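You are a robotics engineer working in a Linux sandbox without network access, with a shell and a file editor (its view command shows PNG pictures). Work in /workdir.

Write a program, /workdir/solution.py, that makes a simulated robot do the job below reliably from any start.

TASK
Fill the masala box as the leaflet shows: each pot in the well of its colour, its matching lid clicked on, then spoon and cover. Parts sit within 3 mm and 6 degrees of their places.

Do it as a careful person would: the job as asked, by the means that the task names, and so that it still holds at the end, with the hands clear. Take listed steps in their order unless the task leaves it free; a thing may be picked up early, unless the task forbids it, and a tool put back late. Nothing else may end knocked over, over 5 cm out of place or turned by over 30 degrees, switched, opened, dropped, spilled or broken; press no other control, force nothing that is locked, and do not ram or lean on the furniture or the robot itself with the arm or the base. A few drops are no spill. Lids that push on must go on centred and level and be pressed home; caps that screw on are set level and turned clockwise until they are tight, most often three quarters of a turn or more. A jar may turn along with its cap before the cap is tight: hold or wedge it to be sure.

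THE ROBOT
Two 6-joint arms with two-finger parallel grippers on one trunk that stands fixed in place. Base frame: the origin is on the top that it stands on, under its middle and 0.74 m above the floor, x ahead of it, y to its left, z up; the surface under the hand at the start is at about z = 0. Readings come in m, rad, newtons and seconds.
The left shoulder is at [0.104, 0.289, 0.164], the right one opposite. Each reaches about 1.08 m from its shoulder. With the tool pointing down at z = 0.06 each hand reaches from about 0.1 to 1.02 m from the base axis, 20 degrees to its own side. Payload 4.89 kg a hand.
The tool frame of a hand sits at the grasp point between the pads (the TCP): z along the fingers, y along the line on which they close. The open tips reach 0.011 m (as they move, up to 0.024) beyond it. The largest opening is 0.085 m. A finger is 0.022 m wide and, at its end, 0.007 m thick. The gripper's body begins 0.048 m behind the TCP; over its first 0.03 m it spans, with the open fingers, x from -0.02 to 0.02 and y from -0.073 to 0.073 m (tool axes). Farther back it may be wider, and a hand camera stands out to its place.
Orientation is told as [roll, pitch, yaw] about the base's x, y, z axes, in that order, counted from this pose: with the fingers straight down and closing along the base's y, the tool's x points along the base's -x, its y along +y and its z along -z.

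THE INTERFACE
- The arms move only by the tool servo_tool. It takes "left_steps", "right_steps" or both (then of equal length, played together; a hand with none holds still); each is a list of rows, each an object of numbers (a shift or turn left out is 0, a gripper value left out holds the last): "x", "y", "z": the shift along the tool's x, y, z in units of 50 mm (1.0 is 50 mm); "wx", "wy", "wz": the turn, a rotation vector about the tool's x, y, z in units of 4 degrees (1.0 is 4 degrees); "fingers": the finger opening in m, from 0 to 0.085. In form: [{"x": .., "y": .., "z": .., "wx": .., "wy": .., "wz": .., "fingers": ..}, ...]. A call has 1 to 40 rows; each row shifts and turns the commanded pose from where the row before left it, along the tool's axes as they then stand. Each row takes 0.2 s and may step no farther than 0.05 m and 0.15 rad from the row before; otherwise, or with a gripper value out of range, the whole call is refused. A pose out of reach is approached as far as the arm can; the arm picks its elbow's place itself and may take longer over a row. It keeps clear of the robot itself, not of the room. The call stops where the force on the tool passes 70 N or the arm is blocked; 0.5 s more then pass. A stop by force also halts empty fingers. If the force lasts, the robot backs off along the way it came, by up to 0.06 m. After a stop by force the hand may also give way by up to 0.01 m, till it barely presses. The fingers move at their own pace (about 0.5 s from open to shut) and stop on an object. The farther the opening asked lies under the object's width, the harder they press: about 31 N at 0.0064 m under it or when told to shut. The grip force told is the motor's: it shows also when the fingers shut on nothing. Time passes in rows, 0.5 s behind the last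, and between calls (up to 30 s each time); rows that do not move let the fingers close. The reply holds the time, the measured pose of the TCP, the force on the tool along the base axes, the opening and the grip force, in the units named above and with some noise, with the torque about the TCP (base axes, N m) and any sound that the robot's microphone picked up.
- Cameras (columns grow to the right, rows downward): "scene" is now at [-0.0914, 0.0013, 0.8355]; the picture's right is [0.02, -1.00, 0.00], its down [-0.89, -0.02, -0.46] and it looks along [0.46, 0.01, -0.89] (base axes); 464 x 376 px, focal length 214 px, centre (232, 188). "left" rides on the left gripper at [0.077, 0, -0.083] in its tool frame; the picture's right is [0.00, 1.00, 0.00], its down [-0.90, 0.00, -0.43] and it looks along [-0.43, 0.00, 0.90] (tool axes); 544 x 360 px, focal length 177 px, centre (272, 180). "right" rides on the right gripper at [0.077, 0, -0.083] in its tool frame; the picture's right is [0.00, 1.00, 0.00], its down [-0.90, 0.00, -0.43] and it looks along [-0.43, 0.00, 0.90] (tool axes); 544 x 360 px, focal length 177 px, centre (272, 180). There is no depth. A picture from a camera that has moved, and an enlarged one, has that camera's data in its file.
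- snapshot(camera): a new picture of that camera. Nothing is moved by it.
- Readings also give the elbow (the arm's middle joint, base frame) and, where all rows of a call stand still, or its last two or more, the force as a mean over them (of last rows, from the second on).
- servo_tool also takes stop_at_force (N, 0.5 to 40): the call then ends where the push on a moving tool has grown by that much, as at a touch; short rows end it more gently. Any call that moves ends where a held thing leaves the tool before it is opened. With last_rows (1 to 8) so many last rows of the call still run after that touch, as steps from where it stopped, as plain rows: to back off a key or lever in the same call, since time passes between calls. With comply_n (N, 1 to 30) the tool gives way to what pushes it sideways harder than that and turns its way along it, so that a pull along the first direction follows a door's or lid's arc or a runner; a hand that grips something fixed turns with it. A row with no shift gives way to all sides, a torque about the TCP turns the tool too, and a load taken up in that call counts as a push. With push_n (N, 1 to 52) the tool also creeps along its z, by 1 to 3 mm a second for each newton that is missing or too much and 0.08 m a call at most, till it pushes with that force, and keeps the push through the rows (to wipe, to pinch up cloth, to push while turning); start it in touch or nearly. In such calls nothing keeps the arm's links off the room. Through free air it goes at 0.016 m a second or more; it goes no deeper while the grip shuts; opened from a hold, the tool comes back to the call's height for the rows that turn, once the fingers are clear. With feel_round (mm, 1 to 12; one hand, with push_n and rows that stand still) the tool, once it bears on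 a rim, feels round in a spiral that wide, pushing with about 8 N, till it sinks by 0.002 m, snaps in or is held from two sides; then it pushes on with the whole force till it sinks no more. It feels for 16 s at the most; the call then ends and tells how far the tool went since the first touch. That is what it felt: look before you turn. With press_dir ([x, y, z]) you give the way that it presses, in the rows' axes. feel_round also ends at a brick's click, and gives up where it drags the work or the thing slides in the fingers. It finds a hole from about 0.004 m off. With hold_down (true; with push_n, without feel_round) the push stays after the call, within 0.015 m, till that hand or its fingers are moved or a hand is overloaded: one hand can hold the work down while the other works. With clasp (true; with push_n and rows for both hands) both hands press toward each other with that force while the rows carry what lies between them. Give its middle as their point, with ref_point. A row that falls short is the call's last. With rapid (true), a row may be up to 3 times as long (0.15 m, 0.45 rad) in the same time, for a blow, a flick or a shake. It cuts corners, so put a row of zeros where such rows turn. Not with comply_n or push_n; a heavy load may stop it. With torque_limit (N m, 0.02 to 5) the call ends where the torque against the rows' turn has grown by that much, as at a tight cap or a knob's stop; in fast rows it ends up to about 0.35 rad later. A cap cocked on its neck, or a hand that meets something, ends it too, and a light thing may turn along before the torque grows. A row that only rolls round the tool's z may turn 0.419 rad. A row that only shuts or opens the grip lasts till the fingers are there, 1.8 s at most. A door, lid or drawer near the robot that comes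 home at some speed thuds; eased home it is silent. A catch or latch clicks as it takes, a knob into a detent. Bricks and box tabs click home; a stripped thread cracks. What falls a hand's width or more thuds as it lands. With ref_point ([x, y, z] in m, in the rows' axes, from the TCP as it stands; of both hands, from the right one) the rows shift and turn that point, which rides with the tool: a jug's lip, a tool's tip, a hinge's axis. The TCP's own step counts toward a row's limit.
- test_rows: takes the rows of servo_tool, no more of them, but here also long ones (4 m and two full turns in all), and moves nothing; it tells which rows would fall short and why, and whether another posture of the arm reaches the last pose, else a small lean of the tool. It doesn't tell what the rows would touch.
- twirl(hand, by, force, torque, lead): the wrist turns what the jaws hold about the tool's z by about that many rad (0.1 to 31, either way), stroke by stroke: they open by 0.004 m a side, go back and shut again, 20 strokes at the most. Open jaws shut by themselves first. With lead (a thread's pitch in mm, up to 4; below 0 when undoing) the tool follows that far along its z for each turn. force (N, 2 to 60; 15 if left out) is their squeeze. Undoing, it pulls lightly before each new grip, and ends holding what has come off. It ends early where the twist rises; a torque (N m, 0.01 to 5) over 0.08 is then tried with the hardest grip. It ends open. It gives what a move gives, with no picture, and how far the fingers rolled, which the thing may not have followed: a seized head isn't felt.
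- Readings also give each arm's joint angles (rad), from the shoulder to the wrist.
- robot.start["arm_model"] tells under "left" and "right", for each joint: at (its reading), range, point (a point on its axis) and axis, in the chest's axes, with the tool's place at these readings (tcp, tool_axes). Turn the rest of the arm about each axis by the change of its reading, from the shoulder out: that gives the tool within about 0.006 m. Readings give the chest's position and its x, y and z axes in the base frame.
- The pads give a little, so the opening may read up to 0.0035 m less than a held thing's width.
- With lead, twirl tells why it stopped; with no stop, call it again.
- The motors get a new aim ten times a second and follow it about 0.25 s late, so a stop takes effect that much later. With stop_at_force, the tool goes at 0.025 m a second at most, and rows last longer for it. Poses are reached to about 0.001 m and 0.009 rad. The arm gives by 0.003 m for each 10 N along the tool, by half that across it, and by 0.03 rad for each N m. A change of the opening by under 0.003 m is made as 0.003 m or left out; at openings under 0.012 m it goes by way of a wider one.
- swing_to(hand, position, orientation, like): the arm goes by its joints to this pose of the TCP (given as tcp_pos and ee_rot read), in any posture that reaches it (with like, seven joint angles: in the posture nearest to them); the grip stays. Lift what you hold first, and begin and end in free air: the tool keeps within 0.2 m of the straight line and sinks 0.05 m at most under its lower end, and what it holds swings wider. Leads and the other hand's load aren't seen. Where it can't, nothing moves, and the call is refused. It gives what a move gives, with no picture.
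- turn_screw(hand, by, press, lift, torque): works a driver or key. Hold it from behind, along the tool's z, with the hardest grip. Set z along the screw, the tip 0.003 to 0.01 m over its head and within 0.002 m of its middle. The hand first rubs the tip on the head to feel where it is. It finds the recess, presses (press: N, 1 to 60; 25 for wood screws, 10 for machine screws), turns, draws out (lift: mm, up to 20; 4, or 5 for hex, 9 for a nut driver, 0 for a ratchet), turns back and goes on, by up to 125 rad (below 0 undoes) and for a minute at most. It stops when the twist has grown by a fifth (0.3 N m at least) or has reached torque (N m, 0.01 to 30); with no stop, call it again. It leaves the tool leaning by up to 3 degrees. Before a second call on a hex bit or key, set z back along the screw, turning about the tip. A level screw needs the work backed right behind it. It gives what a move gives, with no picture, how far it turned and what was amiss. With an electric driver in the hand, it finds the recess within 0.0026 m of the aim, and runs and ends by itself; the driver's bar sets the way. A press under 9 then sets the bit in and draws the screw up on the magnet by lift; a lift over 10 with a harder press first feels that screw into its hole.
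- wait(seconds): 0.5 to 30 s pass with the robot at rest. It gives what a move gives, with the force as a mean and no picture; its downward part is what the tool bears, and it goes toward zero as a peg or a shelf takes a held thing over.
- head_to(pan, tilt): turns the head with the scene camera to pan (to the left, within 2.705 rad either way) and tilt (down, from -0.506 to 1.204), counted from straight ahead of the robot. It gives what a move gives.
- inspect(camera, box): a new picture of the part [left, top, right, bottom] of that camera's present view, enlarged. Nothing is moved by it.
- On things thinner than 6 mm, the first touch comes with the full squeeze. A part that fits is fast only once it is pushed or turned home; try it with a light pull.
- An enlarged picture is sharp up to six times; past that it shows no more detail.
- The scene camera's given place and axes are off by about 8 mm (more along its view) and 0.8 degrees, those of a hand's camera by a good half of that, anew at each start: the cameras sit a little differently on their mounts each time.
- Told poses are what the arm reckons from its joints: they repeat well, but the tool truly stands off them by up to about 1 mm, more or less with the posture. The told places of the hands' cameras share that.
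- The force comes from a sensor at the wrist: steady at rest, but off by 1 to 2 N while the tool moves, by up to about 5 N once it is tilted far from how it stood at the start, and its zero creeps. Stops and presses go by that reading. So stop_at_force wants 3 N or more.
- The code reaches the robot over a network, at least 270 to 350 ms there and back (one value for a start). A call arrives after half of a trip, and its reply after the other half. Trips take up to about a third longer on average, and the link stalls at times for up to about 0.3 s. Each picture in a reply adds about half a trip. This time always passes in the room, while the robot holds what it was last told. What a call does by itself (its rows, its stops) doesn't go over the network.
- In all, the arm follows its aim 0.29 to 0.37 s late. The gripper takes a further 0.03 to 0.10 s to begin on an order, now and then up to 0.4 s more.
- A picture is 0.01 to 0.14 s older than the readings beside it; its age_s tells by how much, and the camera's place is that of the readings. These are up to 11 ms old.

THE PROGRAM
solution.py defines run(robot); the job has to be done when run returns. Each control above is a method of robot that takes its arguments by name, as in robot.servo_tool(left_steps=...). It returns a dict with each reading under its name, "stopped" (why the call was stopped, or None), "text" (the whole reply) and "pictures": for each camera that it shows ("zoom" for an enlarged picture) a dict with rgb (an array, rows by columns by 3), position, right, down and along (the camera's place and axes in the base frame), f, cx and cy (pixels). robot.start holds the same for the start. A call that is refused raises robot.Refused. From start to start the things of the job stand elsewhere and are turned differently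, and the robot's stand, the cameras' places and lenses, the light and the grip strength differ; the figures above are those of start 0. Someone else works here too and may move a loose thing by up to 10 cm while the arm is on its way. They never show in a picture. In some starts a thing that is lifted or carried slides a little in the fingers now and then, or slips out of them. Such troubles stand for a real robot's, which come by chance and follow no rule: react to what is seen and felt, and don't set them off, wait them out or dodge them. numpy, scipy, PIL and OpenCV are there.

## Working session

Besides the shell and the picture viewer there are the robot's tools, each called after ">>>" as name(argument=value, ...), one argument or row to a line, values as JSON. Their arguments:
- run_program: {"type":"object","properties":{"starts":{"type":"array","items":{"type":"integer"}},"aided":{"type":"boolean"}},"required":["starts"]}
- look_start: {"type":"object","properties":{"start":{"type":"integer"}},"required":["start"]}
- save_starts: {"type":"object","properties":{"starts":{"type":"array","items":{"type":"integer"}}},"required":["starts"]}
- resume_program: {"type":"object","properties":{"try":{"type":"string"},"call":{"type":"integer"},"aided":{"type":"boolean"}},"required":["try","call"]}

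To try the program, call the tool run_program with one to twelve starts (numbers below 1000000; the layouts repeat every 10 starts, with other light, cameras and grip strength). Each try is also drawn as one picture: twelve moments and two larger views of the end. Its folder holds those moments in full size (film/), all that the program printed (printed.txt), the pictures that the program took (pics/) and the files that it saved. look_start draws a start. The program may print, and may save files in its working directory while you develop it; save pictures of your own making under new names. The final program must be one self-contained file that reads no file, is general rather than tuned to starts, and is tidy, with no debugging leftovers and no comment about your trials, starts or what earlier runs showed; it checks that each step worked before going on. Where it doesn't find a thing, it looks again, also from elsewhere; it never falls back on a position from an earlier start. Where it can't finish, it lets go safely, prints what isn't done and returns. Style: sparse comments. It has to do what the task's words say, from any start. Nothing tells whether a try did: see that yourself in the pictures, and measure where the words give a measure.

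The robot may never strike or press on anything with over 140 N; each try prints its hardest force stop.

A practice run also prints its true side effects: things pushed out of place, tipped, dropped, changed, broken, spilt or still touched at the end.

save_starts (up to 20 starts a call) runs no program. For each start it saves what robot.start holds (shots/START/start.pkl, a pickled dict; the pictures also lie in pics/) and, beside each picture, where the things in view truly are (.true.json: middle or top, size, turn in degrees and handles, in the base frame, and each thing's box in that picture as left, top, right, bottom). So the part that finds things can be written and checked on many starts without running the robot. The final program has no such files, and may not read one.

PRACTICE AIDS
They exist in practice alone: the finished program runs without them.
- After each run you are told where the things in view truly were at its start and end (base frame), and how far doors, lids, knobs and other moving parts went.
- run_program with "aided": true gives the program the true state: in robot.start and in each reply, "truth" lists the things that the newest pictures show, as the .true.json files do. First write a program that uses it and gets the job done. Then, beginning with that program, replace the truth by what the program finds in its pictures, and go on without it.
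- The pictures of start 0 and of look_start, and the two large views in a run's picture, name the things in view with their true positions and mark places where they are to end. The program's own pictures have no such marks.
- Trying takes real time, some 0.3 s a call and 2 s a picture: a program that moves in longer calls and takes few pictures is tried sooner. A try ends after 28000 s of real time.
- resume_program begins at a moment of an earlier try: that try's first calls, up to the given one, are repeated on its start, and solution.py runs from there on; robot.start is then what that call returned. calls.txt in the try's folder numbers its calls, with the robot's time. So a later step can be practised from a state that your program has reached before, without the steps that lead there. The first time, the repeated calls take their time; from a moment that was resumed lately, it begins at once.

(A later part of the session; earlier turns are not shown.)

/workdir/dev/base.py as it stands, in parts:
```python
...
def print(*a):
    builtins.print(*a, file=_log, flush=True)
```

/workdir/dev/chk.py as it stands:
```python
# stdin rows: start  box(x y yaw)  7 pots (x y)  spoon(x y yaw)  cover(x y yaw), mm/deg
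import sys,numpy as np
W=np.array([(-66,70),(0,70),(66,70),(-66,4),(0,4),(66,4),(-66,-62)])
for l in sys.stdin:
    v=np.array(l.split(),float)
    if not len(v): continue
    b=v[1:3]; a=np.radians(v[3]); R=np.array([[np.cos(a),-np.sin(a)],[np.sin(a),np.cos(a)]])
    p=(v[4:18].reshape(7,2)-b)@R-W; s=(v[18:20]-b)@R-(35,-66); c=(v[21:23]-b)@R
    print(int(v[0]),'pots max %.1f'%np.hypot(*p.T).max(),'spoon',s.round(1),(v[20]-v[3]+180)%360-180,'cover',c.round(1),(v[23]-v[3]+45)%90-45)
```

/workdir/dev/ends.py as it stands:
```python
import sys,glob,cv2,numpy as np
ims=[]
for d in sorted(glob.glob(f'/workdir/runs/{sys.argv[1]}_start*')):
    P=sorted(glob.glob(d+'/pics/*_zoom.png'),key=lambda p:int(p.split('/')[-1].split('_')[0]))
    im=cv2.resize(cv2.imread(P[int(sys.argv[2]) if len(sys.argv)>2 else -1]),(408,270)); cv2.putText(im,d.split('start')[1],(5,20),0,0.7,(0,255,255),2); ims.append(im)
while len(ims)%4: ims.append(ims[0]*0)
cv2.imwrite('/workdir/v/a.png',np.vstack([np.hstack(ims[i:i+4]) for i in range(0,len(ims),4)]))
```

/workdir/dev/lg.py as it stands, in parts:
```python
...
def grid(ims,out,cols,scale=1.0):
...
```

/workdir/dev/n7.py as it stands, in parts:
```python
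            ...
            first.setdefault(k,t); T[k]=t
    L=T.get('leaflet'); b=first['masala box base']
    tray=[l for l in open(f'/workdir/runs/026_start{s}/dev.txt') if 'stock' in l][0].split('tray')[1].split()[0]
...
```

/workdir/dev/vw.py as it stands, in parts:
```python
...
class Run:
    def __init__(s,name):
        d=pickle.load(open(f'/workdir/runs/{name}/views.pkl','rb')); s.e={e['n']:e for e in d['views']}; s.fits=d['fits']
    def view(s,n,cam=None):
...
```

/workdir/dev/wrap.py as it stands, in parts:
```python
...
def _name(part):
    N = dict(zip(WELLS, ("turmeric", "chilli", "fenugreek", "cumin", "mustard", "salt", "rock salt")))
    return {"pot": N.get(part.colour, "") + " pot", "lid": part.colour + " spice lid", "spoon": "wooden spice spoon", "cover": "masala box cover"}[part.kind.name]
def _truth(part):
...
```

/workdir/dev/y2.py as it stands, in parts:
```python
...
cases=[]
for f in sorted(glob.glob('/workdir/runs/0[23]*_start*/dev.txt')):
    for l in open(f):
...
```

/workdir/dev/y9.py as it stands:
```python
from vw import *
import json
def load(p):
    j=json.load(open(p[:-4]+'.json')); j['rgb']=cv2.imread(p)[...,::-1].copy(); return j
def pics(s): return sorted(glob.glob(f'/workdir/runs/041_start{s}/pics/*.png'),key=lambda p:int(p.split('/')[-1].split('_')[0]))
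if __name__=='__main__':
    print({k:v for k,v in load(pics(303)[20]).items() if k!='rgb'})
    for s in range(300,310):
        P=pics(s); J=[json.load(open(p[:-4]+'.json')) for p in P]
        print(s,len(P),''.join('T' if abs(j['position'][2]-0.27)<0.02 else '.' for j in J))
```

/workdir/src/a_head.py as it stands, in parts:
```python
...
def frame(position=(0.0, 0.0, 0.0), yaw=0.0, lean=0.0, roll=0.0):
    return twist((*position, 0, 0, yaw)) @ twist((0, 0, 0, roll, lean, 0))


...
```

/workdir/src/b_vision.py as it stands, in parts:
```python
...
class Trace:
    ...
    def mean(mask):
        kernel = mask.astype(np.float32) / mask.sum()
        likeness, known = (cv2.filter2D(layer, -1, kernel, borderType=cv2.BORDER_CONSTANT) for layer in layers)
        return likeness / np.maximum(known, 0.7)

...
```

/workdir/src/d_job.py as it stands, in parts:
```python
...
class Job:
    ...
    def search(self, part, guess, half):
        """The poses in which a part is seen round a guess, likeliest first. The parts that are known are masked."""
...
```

View /workdir/v/a.png

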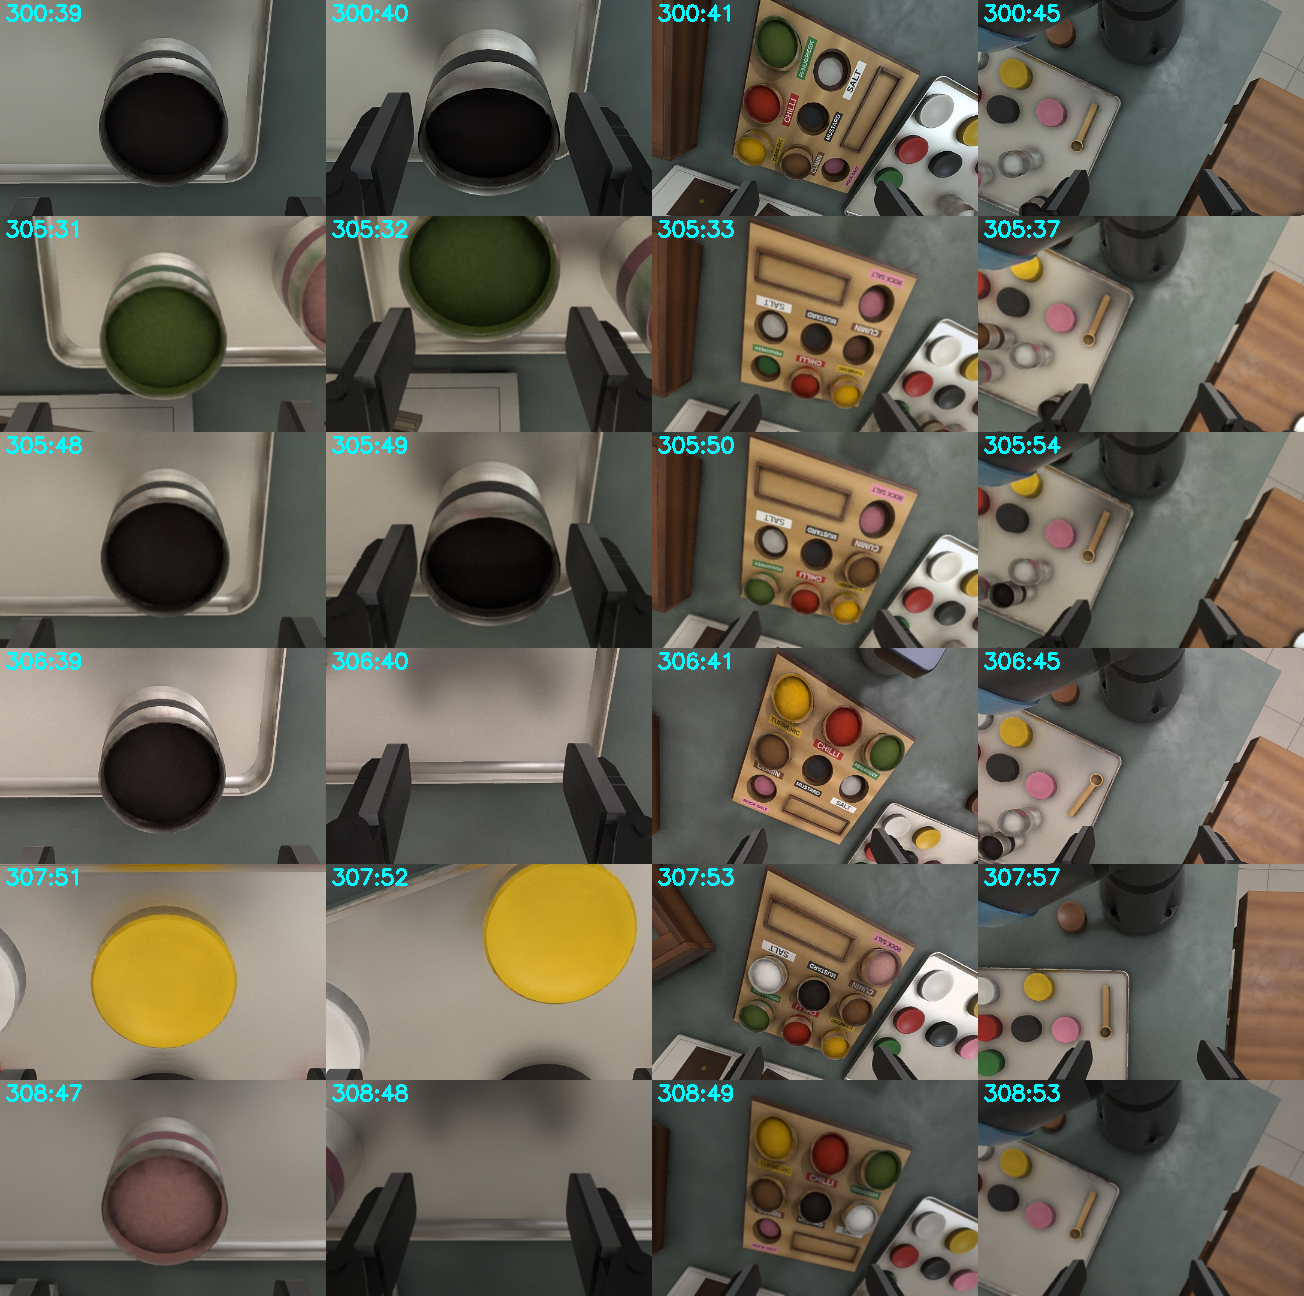

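```bash
cd /workdir/dev; cat > y11.py <<'EOF'
from vw import *
import re,os
rows=[]; keep=[]
for f in sorted(glob.glob('/workdir/runs/0[23]*_start*/dev.txt')):
    L=open(f).read().splitlines(); over=None; r=None
    for l in L:
        m=re.search(r' over spoon \(([-\d.]+),([-\d.]+)\)',l)
        if m: over=float(m.group(1))
        m=re.search(r'^\[(\d+) .* SEATED spoon \(([-\d.]+),([-\d.]+),.*true',l)
        if m and os.path.exists(f.replace('dev.txt','views.pkl')):
            r=r or Run(f.split('/')[3]); n=int(m.group(1)); e=r.e[n]; T=e['truth']
            b,s=T['masala box base'],T['wooden spice spoon']
            d=(np.array(s['centre'][:2])-b['centre'][:2])@frame(yaw=np.radians(b['yaw']))[:2,:2]*1e3-(35,-66)
            rows.append((float(m.group(2)),d[0],over,float(m.group(3)),d[1])); keep.append((f.split('/')[3],[r.e[k] for k in sorted(r.e) if n-7<=k<=n+7],n))
            last=(b,s)
R=np.array(rows,float); pickle.dump((keep,R),open('/tmp/sp.pkl','wb'))
print(len(R),last)
print('seen x sd %.2f mean %.2f; true x sd %.2f mean %.2f; diff sd %.2f'%(R[:,0].std(),R[:,0].mean(),R[:,1].std(),R[:,1].mean(),(R[:,0]-R[:,1]).std()),'true~seen',np.polyfit(R[:,0],R[:,1],1))
print(np.round(R[np.argsort(R[:,1])][:,:2].T,1)); print('y true sd %.2f'%R[:,4].std())
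EOF
python3 y11.py
```

```text
45 ({'name': 'masala box base', 'centre': [0.316, 0.072, 0.022], 'size': [0.226, 0.226, 0.043], 'yaw': -87.0, 'tilt': 0, 'foot_top_z': [0.0, 0.043]}, {'name': 'wooden spice spoon', 'centre': [0.252, 0.033, 0.045], 'size': [0.1, 0.024, 0.014], 'yaw': -86.0, 'tilt': 0, 'foot_top_z': [0.038, 0.052]})
seen x sd 0.96 mean -0.12; true x sd 0.95 mean -0.10; diff sd 0.53 true~seen [ 0.84 -0.  ]
[[-2.2 -1.9 -1.  -1.7 -1.4 -1.4 -1.2 -1.3  0.2 -0.2  0.3  0.3 -0.6  0.  -0.5 -0.8 -0.  -0.5 -0.3 -0.8 -0.4 -0.1 -1.1  0.3  0.3 -0.2  0.8  0.2 -0.5  0.3 -0.1 -0.9  0.7  0.7  1.1  0.1  0.2  0.4  0.2
   0.7  0.8  0.2  2.3  2.6  0.9]
 [-2.3 -2.1 -1.9 -1.7 -1.3 -1.3 -1.  -0.9 -0.7 -0.7 -0.6 -0.5 -0.4 -0.4 -0.3 -0.3 -0.3 -0.3 -0.3 -0.3 -0.3 -0.3 -0.3 -0.1 -0.   0.1  0.1  0.1  0.2  0.2  0.2  0.3  0.4  0.4  0.5  0.6  0.6  0.7  0.9
   0.9  0.9  1.2  1.7  2.   2.1]]
y true sd 0.55
```

```bash
cd /workdir; cmp solution.py old/solution_041.py && echo same
```

```text
same
```

>>> run_program(
  starts=[5110,5111,5112,5113,5114,5115,5116,5117,5118,5119],
)

```text
start 5110: the program ran to its end; ended at 857 s after 437 calls; force stops 0; side effects: none; picture: runs/042_start5110/film.png
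truly, at the start (base frame, m): masala box base middle [0.331, -0.008, 0.022], turned -178.0 degrees; turmeric pot middle [0.459, 0.329, 0.027], turned -90.0 degrees; chilli pot middle [0.388, 0.407, 0.027], turned -90.0 degrees; fenugreek pot middle [0.459, 0.173, 0.027], turned -90.0 degrees; cumin pot middle [0.388, 0.251, 0.027], turned -90.0 degrees; mustard pot middle [0.459, 0.407, 0.027], turned -90.0 degrees; salt pot middle [0.388, 0.329, 0.027], turned -90.0 degrees; rock salt pot middle [0.459, 0.251, 0.027], turned -90.0 degrees; wooden spice spoon middle [0.282, 0.407, 0.011], turned 0.0 degrees; masala box cover middle [0.354, -0.297, 0.042], turned -90.0 degrees; yellow spice lid middle [0.247, 0.251, 0.01], turned 90.0 degrees; red spice lid middle [0.318, 0.173, 0.01], turned 90.0 degrees; green spice lid middle [0.388, 0.173, 0.01], turned 90.0 degrees; black spice lid middle [0.318, 0.251, 0.01], turned 90.0 degrees; white spice lid middle [0.249, 0.163, 0.01], turned -84.0 degrees; pink spice lid middle [0.284, 0.337, 0.01], turned -117.0 degrees
truly, at the end (base frame, m): masala box base middle [0.331, -0.008, 0.022], turned -178.0 degrees; turmeric pot middle [0.4, -0.076, 0.043], turned -88.0 degrees; chilli pot middle [0.333, -0.079, 0.043], turned -89.0 degrees; fenugreek pot middle [0.267, -0.08, 0.043], turned -88.0 degrees; cumin pot middle [0.398, -0.011, 0.043], turned -133.0 degrees; mustard pot middle [0.332, -0.012, 0.043], turned -126.0 degrees; salt pot middle [0.265, -0.015, 0.043], turned -133.0 degrees; rock salt pot middle [0.395, 0.055, 0.043], turned -109.0 degrees; wooden spice spoon middle [0.293, 0.057, 0.045], turned -179.0 degrees; masala box cover middle [0.33, -0.008, 0.062], turned -89.0 degrees; yellow spice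 lid middle [0.4, -0.076, 0.063], turned 148.0 degrees; red spice lid middle [0.333, -0.079, 0.063], turned 41.0 degrees; green spice lid middle [0.267, -0.08, 0.063], turned 41.0 degrees; brown spice lid middle [0.398, -0.011, 0.063], turned 63.0 degrees; black spice lid middle [0.332, -0.012, 0.064], turned 47.0 degrees; white spice lid middle [0.265, -0.015, 0.063], turned -112.0 degrees
The box is filled and covered.

start 5111: the program ran to its end; ended at 871 s after 415 calls; force stops 0; side effects: none; picture: runs/042_start5111/film.png
truly, at the start (base frame, m): masala box base middle [0.208, -0.109, 0.022], turned 96.0 degrees; turmeric pot middle [0.409, 0.279, 0.027], turned -90.0 degrees; chilli pot middle [0.338, 0.357, 0.027], turned -90.0 degrees; fenugreek pot middle [0.409, 0.123, 0.027], turned -90.0 degrees; cumin pot middle [0.338, 0.201, 0.027], turned -90.0 degrees; mustard pot middle [0.425, 0.366, 0.027], turned -42.0 degrees; salt pot middle [0.338, 0.279, 0.027], turned -90.0 degrees; rock salt pot middle [0.409, 0.201, 0.027], turned -90.0 degrees; wooden spice spoon middle [0.251, 0.352, 0.011], turned -1.0 degrees; masala box cover middle [0.34, -0.457, 0.042], turned 96.0 degrees; yellow spice lid middle [0.197, 0.201, 0.01], turned 90.0 degrees; red spice lid middle [0.268, 0.123, 0.01], turned 90.0 degrees; green spice lid middle [0.338, 0.123, 0.01], turned 90.0 degrees; brown spice lid middle [0.074, 0.272, 0.006], turned -175.0 degrees; black spice lid middle [0.268, 0.201, 0.01], turned 90.0 degrees; white spice lid middle [0.197, 0.123, 0.01], turned 90.0 degrees
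truly, at the end (base frame, m): masala box base middle [0.208, -0.109, 0.022], turned 96.0 degrees; turmeric pot middle [0.145, -0.183, 0.043], turned -119.0 degrees; chilli pot middle [0.138, -0.118, 0.043], turned -129.0 degrees; fenugreek pot middle [0.131, -0.05, 0.043], turned -129.0 degrees; cumin pot middle [0.211, -0.176, 0.043], turned -92.0 degrees; mustard pot middle [0.204, -0.109, 0.043], turned -74.0 degrees; salt pot middle [0.199, -0.045, 0.043], turned -120.0 degrees; rock salt pot middle [0.277, -0.17, 0.043], turned -99.0 degrees; wooden spice spoon middle [0.27, -0.069, 0.045], turned 96.0 degrees; masala box cover middle [0.207, -0.108, 0.062], turned 96.0 degrees; yellow spice lid middle [0.145, -0.183, 0.063], turned 136.0 degrees; red spice lid middle [0.138, -0.118, 0.063], turned -29.0 degrees; green spice lid middle [0.131, -0.05, 0.063], turned 56.0 degrees; brown spice lid middle [0.211, -0.176, 0.063], turned -114.0 degrees; black spice lid middle [0.204, -0.109, 0.063], turned 50.0 degrees; white spice lid middle [0.199, -0.045, 0.063], turned -5.0 degrees
The box is filled and covered.

start 5112: the program ran to its end; ended at 679 s after 359 calls; force stops 0; side effects: none; picture: runs/042_start5112/film.png
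truly, at the start (base frame, m): masala box base middle [0.27, -0.085, 0.022], turned -70.0 degrees; turmeric pot middle [0.409, 0.279, 0.027], turned -90.0 degrees; chilli pot middle [0.338, 0.357, 0.027], turned -90.0 degrees; fenugreek pot middle [0.409, 0.123, 0.027], turned -90.0 degrees; cumin pot middle [0.338, 0.201, 0.027], turned -90.0 degrees; mustard pot middle [0.424, 0.356, 0.027], turned 8.0 degrees; salt pot middle [0.338, 0.279, 0.027], turned -90.0 degrees; rock salt pot middle [0.42, 0.189, 0.027], turned 17.0 degrees; wooden spice spoon middle [0.232, 0.357, 0.011], turned 0.0 degrees; masala box cover middle [0.305, -0.428, 0.042], turned 99.0 degrees; yellow spice lid middle [0.197, 0.201, 0.01], turned 90.0 degrees; red spice lid middle [0.268, 0.123, 0.01], turned 90.0 degrees; green spice lid middle [0.338, 0.123, 0.01], turned 90.0 degrees; brown spice lid middle [0.047, 0.261, 0.006], turned -85.0 degrees; black spice lid middle [0.268, 0.201, 0.01], turned 90.0 degrees; white spice lid middle [0.197, 0.123, 0.01], turned 90.0 degrees
truly, at the end (base frame, m): masala box base middle [0.27, -0.085, 0.022], turned -69.0 degrees; turmeric pot middle [0.314, 0.001, 0.043], turned -99.0 degrees; chilli pot middle [0.337, -0.061, 0.043], turned -114.0 degrees; fenugreek pot middle [0.359, -0.123, 0.043], turned -134.0 degrees; cumin pot middle [0.251, -0.022, 0.043], turned -100.0 degrees; mustard pot middle [0.274, -0.083, 0.043], turned -16.0 degrees; salt pot middle [0.298, -0.144, 0.043], turned -100.0 degrees; rock salt pot middle [0.19, -0.046, 0.043], turned 7.0 degrees; wooden spice spoon middle [0.221, -0.142, 0.045], turned -70.0 degrees; masala box cover middle [0.271, -0.085, 0.062], turned 110.0 degrees; yellow spice lid middle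 [0.314, 0.001, 0.063], turned 81.0 degrees; red spice lid middle [0.337, -0.061, 0.063], turned 70.0 degrees; green spice lid middle [0.359, -0.123, 0.063], turned 71.0 degrees; brown spice lid middle [0.251, -0.022, 0.063], turned 25.0 degrees; black spice lid middle [0.274, -0.083, 0.063], turned 66.0 degrees; white spice lid middle [0.298, -0.144, 0.063], turned 105.0 degrees
The box is filled and covered.

start 5113: the program ran to its end; ended at 944 s after 456 calls; force stops 0; side effects: none; picture: runs/042_start5113/film.png
truly, at the start (base frame, m): masala box base middle [0.291, 0.089, 0.022], turned -86.0 degrees; turmeric pot middle [0.45, 0.435, 0.027], turned -89.0 degrees; chilli pot middle [0.378, 0.512, 0.027], turned -89.0 degrees; fenugreek pot middle [0.454, 0.279, 0.027], turned -89.0 degrees; cumin pot middle [0.382, 0.356, 0.027], turned -89.0 degrees; mustard pot middle [0.449, 0.513, 0.027], turned -89.0 degrees; salt pot middle [0.38, 0.434, 0.027], turned -89.0 degrees; rock salt pot middle [0.452, 0.357, 0.027], turned -89.0 degrees; wooden spice spoon middle [0.272, 0.509, 0.011], turned 1.0 degrees; masala box cover middle [0.276, -0.201, 0.042], turned -78.0 degrees; yellow spice lid middle [0.24, 0.353, 0.01], turned 91.0 degrees; red spice lid middle [0.313, 0.276, 0.01], turned 91.0 degrees; green spice lid middle [0.383, 0.278, 0.01], turned 91.0 degrees; brown spice lid middle [0.165, 0.514, 0.006], turned -151.0 degrees; black spice lid middle [0.311, 0.354, 0.01], turned 91.0 degrees; white spice lid middle [0.242, 0.275, 0.01], turned 91.0 degrees
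truly, at the end (base frame, m): masala box base middle [0.291, 0.089, 0.022], turned -86.0 degrees; turmeric pot middle [0.358, 0.159, 0.043], turned -85.0 degrees; chilli pot middle [0.361, 0.093, 0.043], turned -129.0 degrees; fenugreek pot middle [0.365, 0.027, 0.043], turned -130.0 degrees; cumin pot middle [0.29, 0.156, 0.043], turned -73.0 degrees; mustard pot middle [0.296, 0.089, 0.043], turned -130.0 degrees; salt pot middle [0.3, 0.022, 0.043], turned -117.0 degrees; rock salt pot middle [0.226, 0.15, 0.043], turned -85.0 degrees; wooden spice spoon middle [0.227, 0.05, 0.045], turned -86.0 degrees; masala box cover middle [0.292, 0.089, 0.062], turned -86.0 degrees; yellow spice lid middle [0.358, 0.159, 0.063], turned 20.0 degrees; red spice lid middle [0.361, 0.093, 0.063], turned 90.0 degrees; green spice lid middle [0.365, 0.027, 0.063], turned 90.0 degrees; brown spice lid middle [0.29, 0.156, 0.063], turned -98.0 degrees; black spice lid middle [0.296, 0.089, 0.063], turned 50.0 degrees; white spice lid middle [0.3, 0.022, 0.063], turned 89.0 degrees
The box is filled and covered.

start 5114: the program ran to its end; ended at 803 s after 401 calls; force stops 0; side effects: none; picture: runs/042_start5114/film.png
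truly, at the start (base frame, m): masala box base middle [0.329, 0.083, 0.022], turned -85.0 degrees; turmeric pot middle [0.462, 0.448, 0.027], turned -118.0 degrees; chilli pot middle [0.37, 0.511, 0.027], turned -87.0 degrees; fenugreek pot middle [0.455, 0.282, 0.027], turned -87.0 degrees; cumin pot middle [0.38, 0.356, 0.027], turned -87.0 degrees; mustard pot middle [0.441, 0.516, 0.027], turned -87.0 degrees; salt pot middle [0.375, 0.433, 0.027], turned -87.0 degrees; rock salt pot middle [0.45, 0.36, 0.027], turned -87.0 degrees; wooden spice spoon middle [0.264, 0.505, 0.011], turned 3.0 degrees; masala box cover middle [0.233, -0.219, 0.042], turned 95.0 degrees; yellow spice lid middle [0.239, 0.347, 0.01], turned 93.0 degrees; red spice lid middle [0.314, 0.273, 0.01], turned 93.0 degrees; green spice lid middle [0.385, 0.278, 0.01], turned 93.0 degrees; brown spice lid middle [0.234, 0.425, 0.01], turned 93.0 degrees; black spice lid middle [0.309, 0.351, 0.01], turned 93.0 degrees; white spice lid middle [0.243, 0.269, 0.01], turned 93.0 degrees
truly, at the end (base frame, m): masala box base middle [0.329, 0.083, 0.022], turned -85.0 degrees; turmeric pot middle [0.395, 0.154, 0.043], turned -115.0 degrees; chilli pot middle [0.4, 0.088, 0.043], turned -127.0 degrees; fenugreek pot middle [0.405, 0.023, 0.043], turned -127.0 degrees; cumin pot middle [0.328, 0.148, 0.043], turned -82.0 degrees; mustard pot middle [0.334, 0.084, 0.043], turned -118.0 degrees; salt pot middle [0.34, 0.016, 0.043], turned -122.0 degrees; rock salt pot middle [0.263, 0.144, 0.043], turned -79.0 degrees; wooden spice spoon middle [0.268, 0.042, 0.045], turned -85.0 degrees; masala box cover middle [0.329, 0.083, 0.062], turned 95.0 degrees; yellow spice lid middle [0.395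, 0.154, 0.063], turned 144.0 degrees; red spice lid middle [0.4, 0.088, 0.063], turned 78.0 degrees; green spice lid middle [0.405, 0.023, 0.063], turned -22.0 degrees; brown spice lid middle [0.329, 0.148, 0.064], turned 128.0 degrees; black spice lid middle [0.334, 0.084, 0.063], turned 38.0 degrees; white spice lid middle [0.34, 0.016, 0.063], turned 92.0 degrees
The box is filled and covered.

start 5115: the program ran to its end; ended at 695 s after 372 calls; force stops 0; side effects: none; picture: runs/042_start5115/film.png
truly, at the start (base frame, m): masala box base middle [0.253, -0.039, 0.022], turned -82.0 degrees; turmeric pot middle [0.409, 0.329, 0.027], turned -90.0 degrees; chilli pot middle [0.338, 0.394, 0.027], turned -177.0 degrees; fenugreek pot middle [0.426, 0.181, 0.027], turned 81.0 degrees; cumin pot middle [0.338, 0.251, 0.027], turned -90.0 degrees; mustard pot middle [0.409, 0.407, 0.027], turned -90.0 degrees; salt pot middle [0.338, 0.329, 0.027], turned -90.0 degrees; rock salt pot middle [0.409, 0.251, 0.027], turned -90.0 degrees; masala box cover middle [0.317, -0.338, 0.042], turned -91.0 degrees; yellow spice lid middle [0.197, 0.251, 0.01], turned 90.0 degrees; red spice lid middle [0.268, 0.173, 0.01], turned 90.0 degrees; green spice lid middle [0.338, 0.173, 0.01], turned 90.0 degrees; brown spice lid middle [0.114, 0.275, 0.006], turned 35.0 degrees; black spice lid middle [0.268, 0.251, 0.01], turned 90.0 degrees; white spice lid middle [0.197, 0.173, 0.01], turned 90.0 degrees; pink spice lid middle [0.256, 0.343, 0.01], turned -173.0 degrees
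truly, at the end (base frame, m): masala box base middle [0.253, -0.039, 0.022], turned -82.0 degrees; turmeric pot middle [0.314, 0.035, 0.043], turned -103.0 degrees; chilli pot middle [0.323, -0.031, 0.043], turned 118.0 degrees; fenugreek pot middle [0.331, -0.095, 0.043], turned 59.0 degrees; cumin pot middle [0.249, 0.026, 0.043], turned -97.0 degrees; mustard pot middle [0.257, -0.039, 0.043], turned -127.0 degrees; salt pot middle [0.266, -0.105, 0.043], turned -127.0 degrees; rock salt pot middle [0.184, 0.018, 0.043], turned -97.0 degrees; wooden spice spoon middle [0.191, -0.083, 0.045], turned -83.0 degrees; masala box cover middle [0.253, -0.04, 0.062], turned -82.0 degrees; yellow spice lid middle [0.314, 0.035, 0.063], turned 65.0 degrees; red spice lid middle [0.323, -0.031, 0.063], turned 92.0 degrees; green spice lid middle [0.331, -0.095, 0.063], turned 3.0 degrees; brown spice lid middle [0.249, 0.026, 0.063], turned 128.0 degrees; black spice lid middle [0.257, -0.039, 0.063], turned 38.0 degrees; white spice lid middle [0.266, -0.105, 0.063], turned 29.0 degrees
The box is filled and covered.

start 5116: the program ran to its end; ended at 704 s after 364 calls; force stops 0; side effects: none; picture: runs/042_start5116/film.png
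truly, at the start (base frame, m): masala box base middle [0.204, -0.022, 0.022], turned 86.0 degrees; turmeric pot middle [0.459, 0.329, 0.027], turned -90.0 degrees; chilli pot middle [0.388, 0.407, 0.027], turned -90.0 degrees; fenugreek pot middle [0.459, 0.173, 0.027], turned -90.0 degrees; cumin pot middle [0.388, 0.251, 0.027], turned -90.0 degrees; mustard pot middle [0.477, 0.4, 0.027], turned -123.0 degrees; salt pot middle [0.388, 0.329, 0.027], turned -90.0 degrees; rock salt pot middle [0.459, 0.251, 0.027], turned -90.0 degrees; wooden spice spoon middle [0.299, 0.413, 0.011], turned 167.0 degrees; masala box cover middle [0.338, -0.384, 0.042], turned 0.0 degrees; yellow spice lid middle [0.247, 0.251, 0.01], turned 90.0 degrees; red spice lid middle [0.318, 0.173, 0.01], turned 90.0 degrees; green spice lid middle [0.388, 0.173, 0.01], turned 90.0 degrees; black spice lid middle [0.318, 0.251, 0.01], turned 90.0 degrees; white spice lid middle [0.247, 0.173, 0.01], turned 90.0 degrees; pink spice lid middle [0.318, 0.329, 0.01], turned 90.0 degrees
truly, at the end (base frame, m): masala box base middle [0.204, -0.022, 0.022], turned 86.0 degrees; turmeric pot middle [0.13, -0.084, 0.043], turned -94.0 degrees; chilli pot middle [0.134, -0.018, 0.043], turned -124.0 degrees; fenugreek pot middle [0.137, 0.049, 0.043], turned -127.0 degrees; cumin pot middle [0.196, -0.089, 0.043], turned -93.0 degrees; mustard pot middle [0.201, -0.022, 0.043], turned -172.0 degrees; salt pot middle [0.205, 0.043, 0.043], turned -139.0 degrees; rock salt pot middle [0.261, -0.092, 0.043], turned -94.0 degrees; wooden spice spoon middle [0.272, 0.008, 0.045], turned 86.0 degrees; masala box cover middle [0.204, -0.022, 0.062], turned -4.0 degrees; yellow spice lid middle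 [0.13, -0.084, 0.063], turned 51.0 degrees; red spice lid middle [0.134, -0.018, 0.063], turned 81.0 degrees; green spice lid middle [0.137, 0.049, 0.064], turned 126.0 degrees; brown spice lid middle [0.196, -0.089, 0.063], turned -37.0 degrees; black spice lid middle [0.201, -0.022, 0.063], turned 131.0 degrees; white spice lid middle [0.205, 0.043, 0.063], turned 91.0 degrees
The box is filled and covered.

start 5117: the program ran to its end; ended at 841 s after 418 calls; force stops 0; side effects: none; picture: runs/042_start5117/film.png
truly, at the start (base frame, m): masala box base middle [0.323, -0.065, 0.022], turned -90.0 degrees; turmeric pot middle [0.459, 0.279, 0.027], turned -90.0 degrees; chilli pot middle [0.388, 0.357, 0.027], turned -90.0 degrees; fenugreek pot middle [0.459, 0.123, 0.027], turned -90.0 degrees; cumin pot middle [0.388, 0.201, 0.027], turned -90.0 degrees; mustard pot middle [0.459, 0.357, 0.027], turned -90.0 degrees; salt pot middle [0.388, 0.279, 0.027], turned -90.0 degrees; rock salt pot middle [0.459, 0.201, 0.027], turned -90.0 degrees; wooden spice spoon middle [0.282, 0.357, 0.011], turned 0.0 degrees; masala box cover middle [0.338, -0.389, 0.042], turned 46.0 degrees; yellow spice lid middle [0.247, 0.201, 0.01], turned 90.0 degrees; red spice lid middle [0.318, 0.123, 0.01], turned 90.0 degrees; green spice lid middle [0.388, 0.123, 0.01], turned 90.0 degrees; black spice lid middle [0.318, 0.201, 0.01], turned 90.0 degrees; white spice lid middle [0.247, 0.123, 0.01], turned 90.0 degrees; pink spice lid middle [0.318, 0.279, 0.01], turned 90.0 degrees
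truly, at the end (base frame, m): masala box base middle [0.323, -0.065, 0.022], turned -90.0 degrees; turmeric pot middle [0.394, 0.0, 0.043], turned -90.0 degrees; chilli pot middle [0.394, -0.066, 0.043], turned -135.0 degrees; fenugreek pot middle [0.394, -0.132, 0.043], turned -135.0 degrees; cumin pot middle [0.328, 0.0, 0.043], turned -90.0 degrees; mustard pot middle [0.328, -0.065, 0.043], turned -122.0 degrees; salt pot middle [0.328, -0.132, 0.043], turned -136.0 degrees; rock salt pot middle [0.261, 0.0, 0.043], turned -94.0 degrees; wooden spice spoon middle [0.257, -0.1, 0.045], turned -90.0 degrees; masala box cover middle [0.323, -0.065, 0.062], turned 90.0 degrees; yellow spice lid middle [0.394, 0.0, 0.063], turned 30.0 degrees; red spice lid middle [0.394, -0.066, 0.063], turned 96.0 degrees; green spice lid middle [0.394, -0.132, 0.064], turned 95.0 degrees; brown spice lid middle [0.328, 0.0, 0.063], turned 109.0 degrees; black spice lid middle [0.328, -0.065, 0.063], turned 56.0 degrees; white spice lid middle [0.328, -0.132, 0.064], turned -5.0 degrees
The box is filled and covered.

start 5118: the program ran to its end; ended at 845 s after 428 calls; force stops 0; side effects: none; picture: runs/042_start5118/film.png
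truly, at the start (base frame, m): masala box base middle [0.286, -0.031, 0.022], turned 98.0 degrees; turmeric pot middle [0.459, 0.329, 0.027], turned -90.0 degrees; chilli pot middle [0.388, 0.419, 0.027], turned 114.0 degrees; fenugreek pot middle [0.459, 0.173, 0.027], turned -90.0 degrees; cumin pot middle [0.388, 0.251, 0.027], turned -90.0 degrees; mustard pot middle [0.459, 0.407, 0.027], turned -90.0 degrees; salt pot middle [0.388, 0.329, 0.027], turned -90.0 degrees; rock salt pot middle [0.459, 0.251, 0.027], turned -90.0 degrees; wooden spice spoon middle [0.282, 0.407, 0.011], turned 0.0 degrees; masala box cover middle [0.38, -0.386, 0.042], turned -93.0 degrees; yellow spice lid middle [0.247, 0.251, 0.01], turned 90.0 degrees; red spice lid middle [0.318, 0.173, 0.01], turned 90.0 degrees; green spice lid middle [0.388, 0.173, 0.01], turned 90.0 degrees; brown spice lid middle [0.138, 0.275, 0.006], turned -146.0 degrees; black spice lid middle [0.318, 0.251, 0.01], turned 90.0 degrees; white spice lid middle [0.247, 0.173, 0.01], turned 90.0 degrees
truly, at the end (base frame, m): masala box base middle [0.287, -0.032, 0.022], turned 98.0 degrees; turmeric pot middle [0.228, -0.107, 0.043], turned -97.0 degrees; chilli pot middle [0.218, -0.042, 0.043], turned 82.0 degrees; fenugreek pot middle [0.209, 0.023, 0.043], turned -120.0 degrees; cumin pot middle [0.292, -0.098, 0.043], turned -167.0 degrees; mustard pot middle [0.283, -0.033, 0.043], turned -122.0 degrees; salt pot middle [0.274, 0.033, 0.043], turned -127.0 degrees; rock salt pot middle [0.358, -0.089, 0.043], turned -87.0 degrees; wooden spice spoon middle [0.346, 0.013, 0.045], turned 98.0 degrees; masala box cover middle [0.287, -0.032, 0.062], turned -81.0 degrees; yellow spice lid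 middle [0.228, -0.107, 0.063], turned 130.0 degrees; red spice lid middle [0.218, -0.042, 0.063], turned 3.0 degrees; green spice lid middle [0.209, 0.023, 0.063], turned -12.0 degrees; brown spice lid middle [0.292, -0.098, 0.063], turned -130.0 degrees; black spice lid middle [0.283, -0.033, 0.063], turned 53.0 degrees; white spice lid middle [0.274, 0.033, 0.063], turned 14.0 degrees
The box is filled and covered.

start 5119: the program ran to its end; ended at 800 s after 425 calls; force stops 0; side effects: none; picture: runs/042_start5119/film.png
truly, at the start (base frame, m): masala box base middle [0.316, 0.072, 0.022], turned -87.0 degrees; turmeric pot middle [0.459, 0.429, 0.027], turned -90.0 degrees; chilli pot middle [0.388, 0.507, 0.027], turned -90.0 degrees; fenugreek pot middle [0.459, 0.273, 0.027], turned -90.0 degrees; cumin pot middle [0.388, 0.351, 0.027], turned -90.0 degrees; mustard pot middle [0.462, 0.517, 0.027], turned 107.0 degrees; salt pot middle [0.388, 0.429, 0.027], turned -90.0 degrees; rock salt pot middle [0.459, 0.351, 0.027], turned -90.0 degrees; wooden spice spoon middle [0.282, 0.507, 0.011], turned 0.0 degrees; masala box cover middle [0.256, -0.23, 0.042], turned -175.0 degrees; yellow spice lid middle [0.247, 0.351, 0.01], turned 90.0 degrees; red spice lid middle [0.318, 0.273, 0.01], turned 90.0 degrees; green spice lid middle [0.388, 0.273, 0.01], turned 90.0 degrees; brown spice lid middle [0.247, 0.429, 0.01], turned 90.0 degrees; black spice lid middle [0.318, 0.351, 0.01], turned 90.0 degrees; white spice lid middle [0.247, 0.273, 0.01], turned 90.0 degrees
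truly, at the end (base frame, m): masala box base middle [0.316, 0.072, 0.022], turned -87.0 degrees; turmeric pot middle [0.383, 0.142, 0.043], turned -87.0 degrees; chilli pot middle [0.385, 0.075, 0.043], turned -131.0 degrees; fenugreek pot middle [0.39, 0.009, 0.043], turned -132.0 degrees; cumin pot middle [0.317, 0.138, 0.043], turned -87.0 degrees; mustard pot middle [0.321, 0.072, 0.043], turned 66.0 degrees; salt pot middle [0.324, 0.006, 0.043], turned -132.0 degrees; rock salt pot middle [0.251, 0.133, 0.043], turned -87.0 degrees; wooden spice spoon middle [0.252, 0.033, 0.045], turned -87.0 degrees; masala box cover middle [0.316, 0.072, 0.062], turned -176.0 degrees; yellow spice lid middle [0.383, 0.142, 0.064], turned 138.0 degrees; red spice lid middle [0.385, 0.075, 0.063], turned 63.0 degrees; green spice lid middle [0.39, 0.009, 0.063], turned -2.0 degrees; brown spice lid middle [0.316, 0.138, 0.064], turned 87.0 degrees; black spice lid middle [0.321, 0.072, 0.063], turned 48.0 degrees; white spice lid middle [0.325, 0.005, 0.064], turned 68.0 degrees
The box is filled and covered.
```

```bash
cd /workdir; python3 dev/chk.py <<'EOF'
5110 331 -8 -178 400 -76 333 -79 267 -80 398 -11 332 -12 265 -15 395 55 293 57 -179 330 -8 -89
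5111 208 -109 96 145 -183 138 -118 131 -50 211 -176 204 -109 199 -45 277 -170 270 -69 96 207 -108 96
5112 270 -85 -69 314 1 337 -61 359 -123 251 -22 274 -83 298 -144 190 -46 221 -142 -70 271 -85 110
5113 291 89 -86 358 159 361 93 365 27 290 156 296 89 300 22 226 150 227 50 -86 292 89 -86
5114 329 83 -85 395 154 400 88 405 23 328 148 334 84 340 16 263 144 268 42 -85 329 83 95
5115 253 -39 -82 314 35 323 -31 331 -95 249 26 257 -39 266 -105 184 18 191 -83 -83 253 -40 -82
5116 204 -22 86 130 -84 134 -18 137 49 196 -89 201 -22 205 43 261 -92 272 8 86 204 -22 -4
5117 323 -65 -90 394 0 394 -66 394 -132 328 0 328 -65 328 -132 261 0 257 -100 -90 323 -65 90
5118 287 -32 98 228 -107 218 -42 209 23 292 -98 283 -33 274 33 358 -89 346 13 98 287 -32 -81
5119 316 72 -87 383 142 385 75 390 9 317 138 321 72 324 6 251 133 252 33 -87 316 72 -176
EOF
python3 dev/ends.py 042 -6; cp v/a.png v/b.png; cd dev; cat > y12.py <<'EOF'
from y9 import *
ims=[]
for s in range(5110,5120):
    P=sorted(glob.glob(f'/workdir/runs/042_start{s}/pics/*.png'),key=lambda p:int(p.split('/')[-1].split('_')[0]))
    t=''.join('T' if abs(json.load(open(p[:-4]+'.json'))['position'][2]-0.27)<0.02 else '.' for p in P)
    firsts=[i for i in range(20,len(t)-10) if t[i:i+2]=='TT' and t[i+5:i+7]=='TT' and t[i-5:i-3]!='TT']
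    print(s,len(P),firsts)
    for i in firsts:
        for k in (i-2,i-1,i+8):
            im=cv2.resize(load(P[k])['rgb'],(245,162)); cv2.putText(im,f'{s}:{k}',(5,18),0,0.6,(0,255,255),2); ims.append(im)
grid(ims,'a.png',6)
EOF
python3 y12.py
```

```text
5110 pots max 1.6 spoon [ 0.7 -0.3] -1.0 cover [ 1. -0.] -1.0
5111 pots max 2.2 spoon [-1.7  0.2] 0.0 cover [1.1 0.9] 0.0
5112 pots max 2.4 spoon [ 0.7 -0.2] -1.0 cover [0.4 0.9] -1.0
5113 pots max 1.9 spoon [-0.6 -0.6] 0.0 cover [0.1 1. ] 0.0
5114 pots max 2.2 spoon [0.5 1.7] 0.0 cover [0. 0.] 0.0
5115 pots max 1.9 spoon [-0.1 -1.5] -1.0 cover [ 1.  -0.1] 0.0
5116 pots max 1.8 spoon [-0.3  0.3] 0.0 cover [0. 0.] 0.0
5117 pots max 1.4 spoon [-0.  0.] 0.0 cover [0. 0.] 0.0
5118 pots max 1.1 spoon [1.4 1.3] 0.0 cover [0. 0.] 1.0
5119 pots max 1.7 spoon [0.6 0. ] 0.0 cover [0. 0.] 1.0
5110 120 [41, 50]
5111 115 [24, 58]
5112 95 []
5113 126 [45, 58]
5114 109 [25]
5115 98 []
5116 97 []
5117 113 [41]
5118 118 [37, 66]
5119 117 [40, 53]
```

View /workdir/v/b.png

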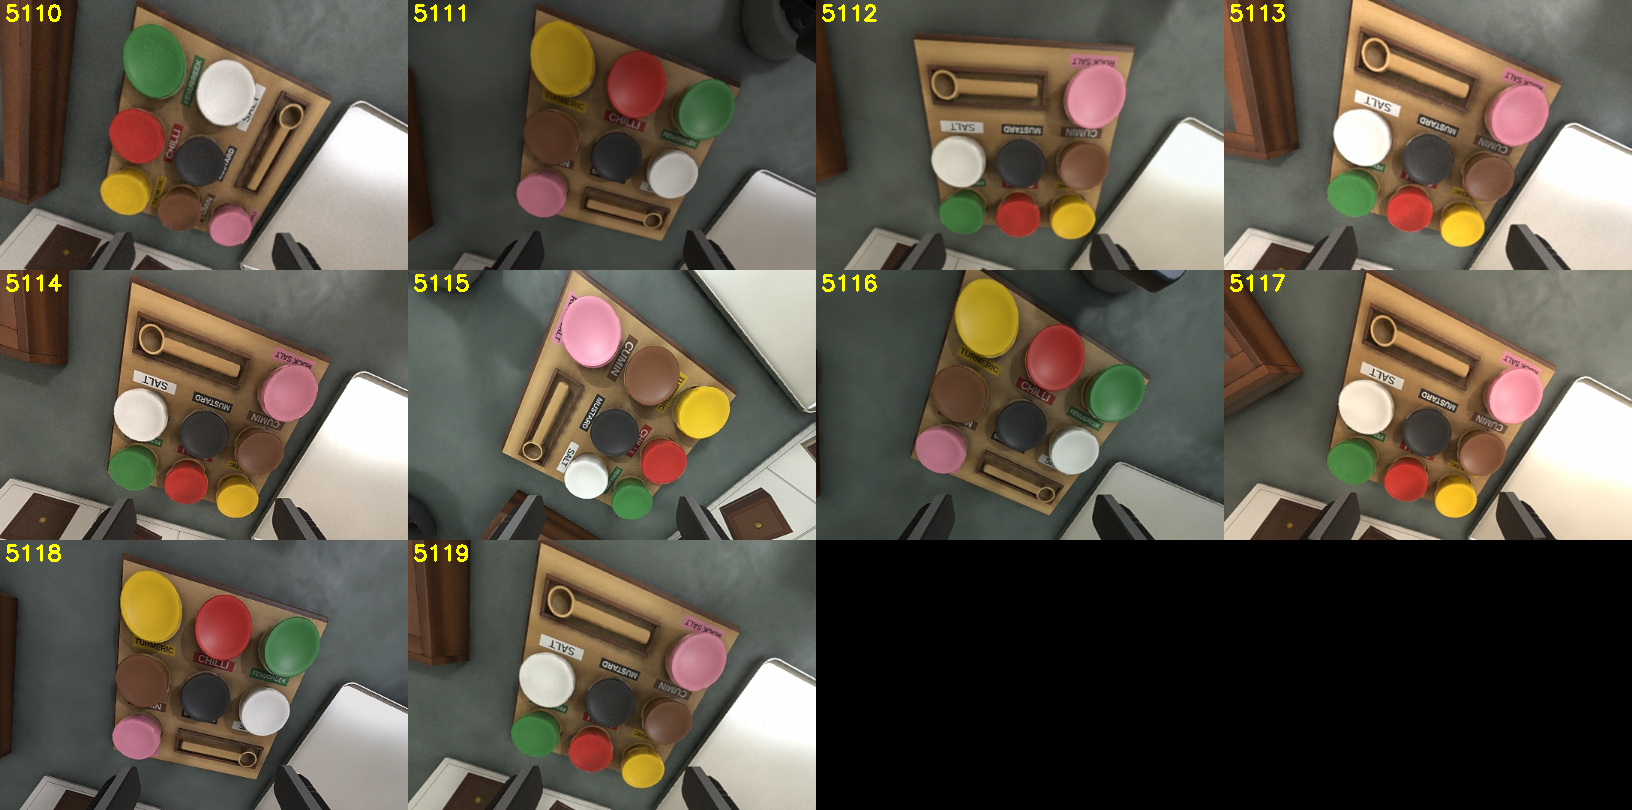

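View /workdir/v/a.png

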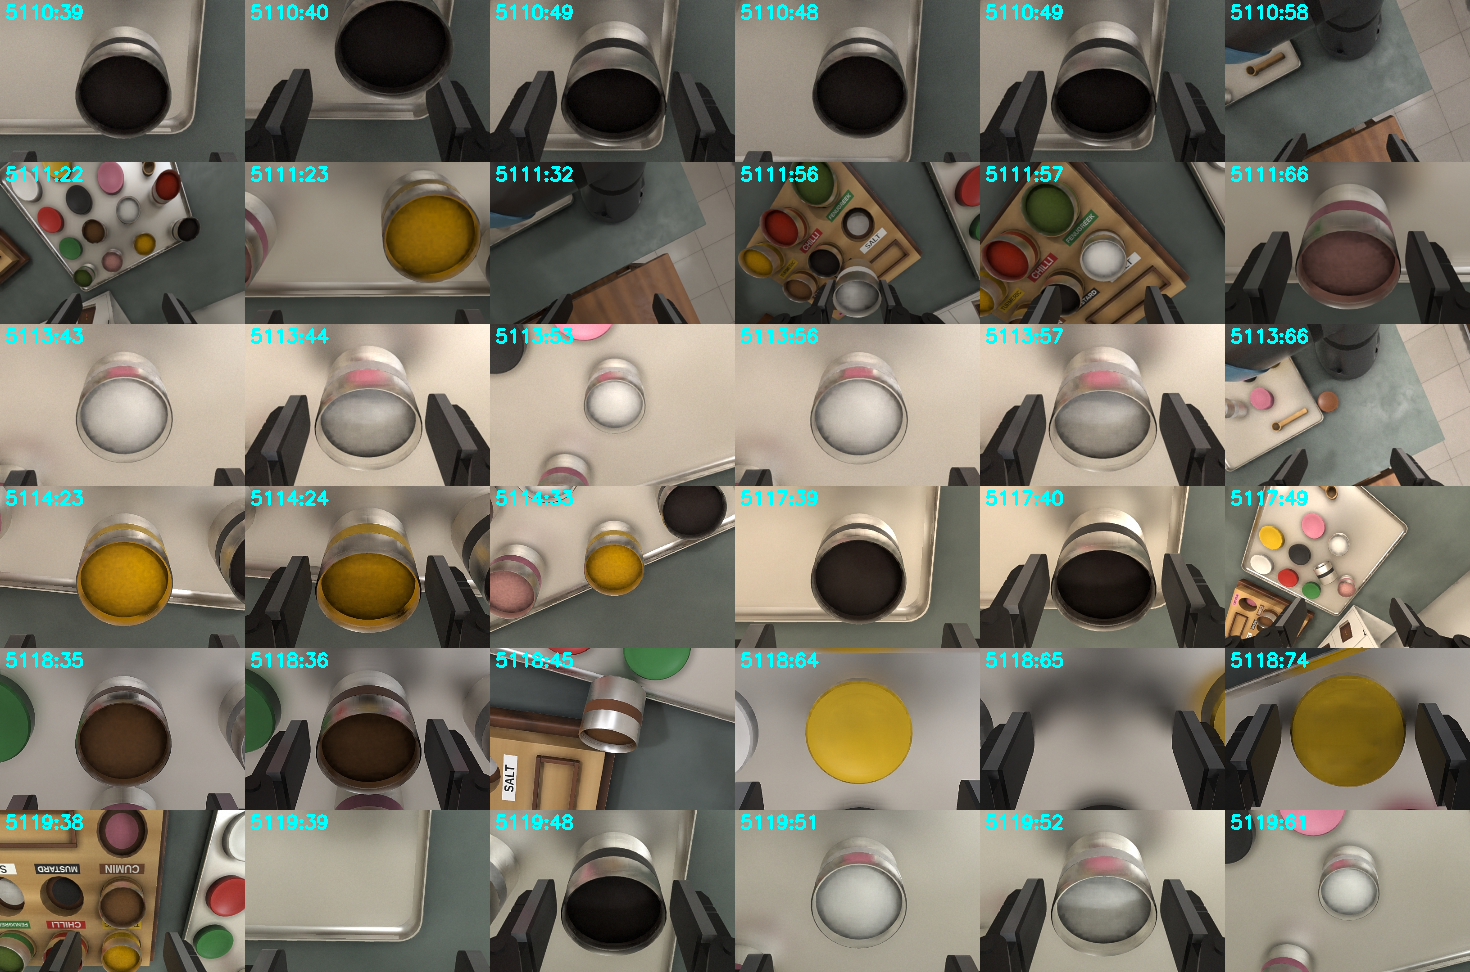

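```bash
cd /workdir && cmp solution.py old/solution_041.py && echo "identical to tested build" && python3 -c "import ast,sys; t=ast.parse(open('solution.py').read()); print('parses; run defined:', any(getattr(n,'name','')=='run' for n in t.body))" && wc -l solution.py && (grep -nE "open\(|pickle|truth|imwrite|imread|np\.load|np\.save|\.save\(" solution.py || echo "no file access or truth use")
```

```text
identical to tested build
parses; run defined: True
1592 solution.py
no file access or truth use
```

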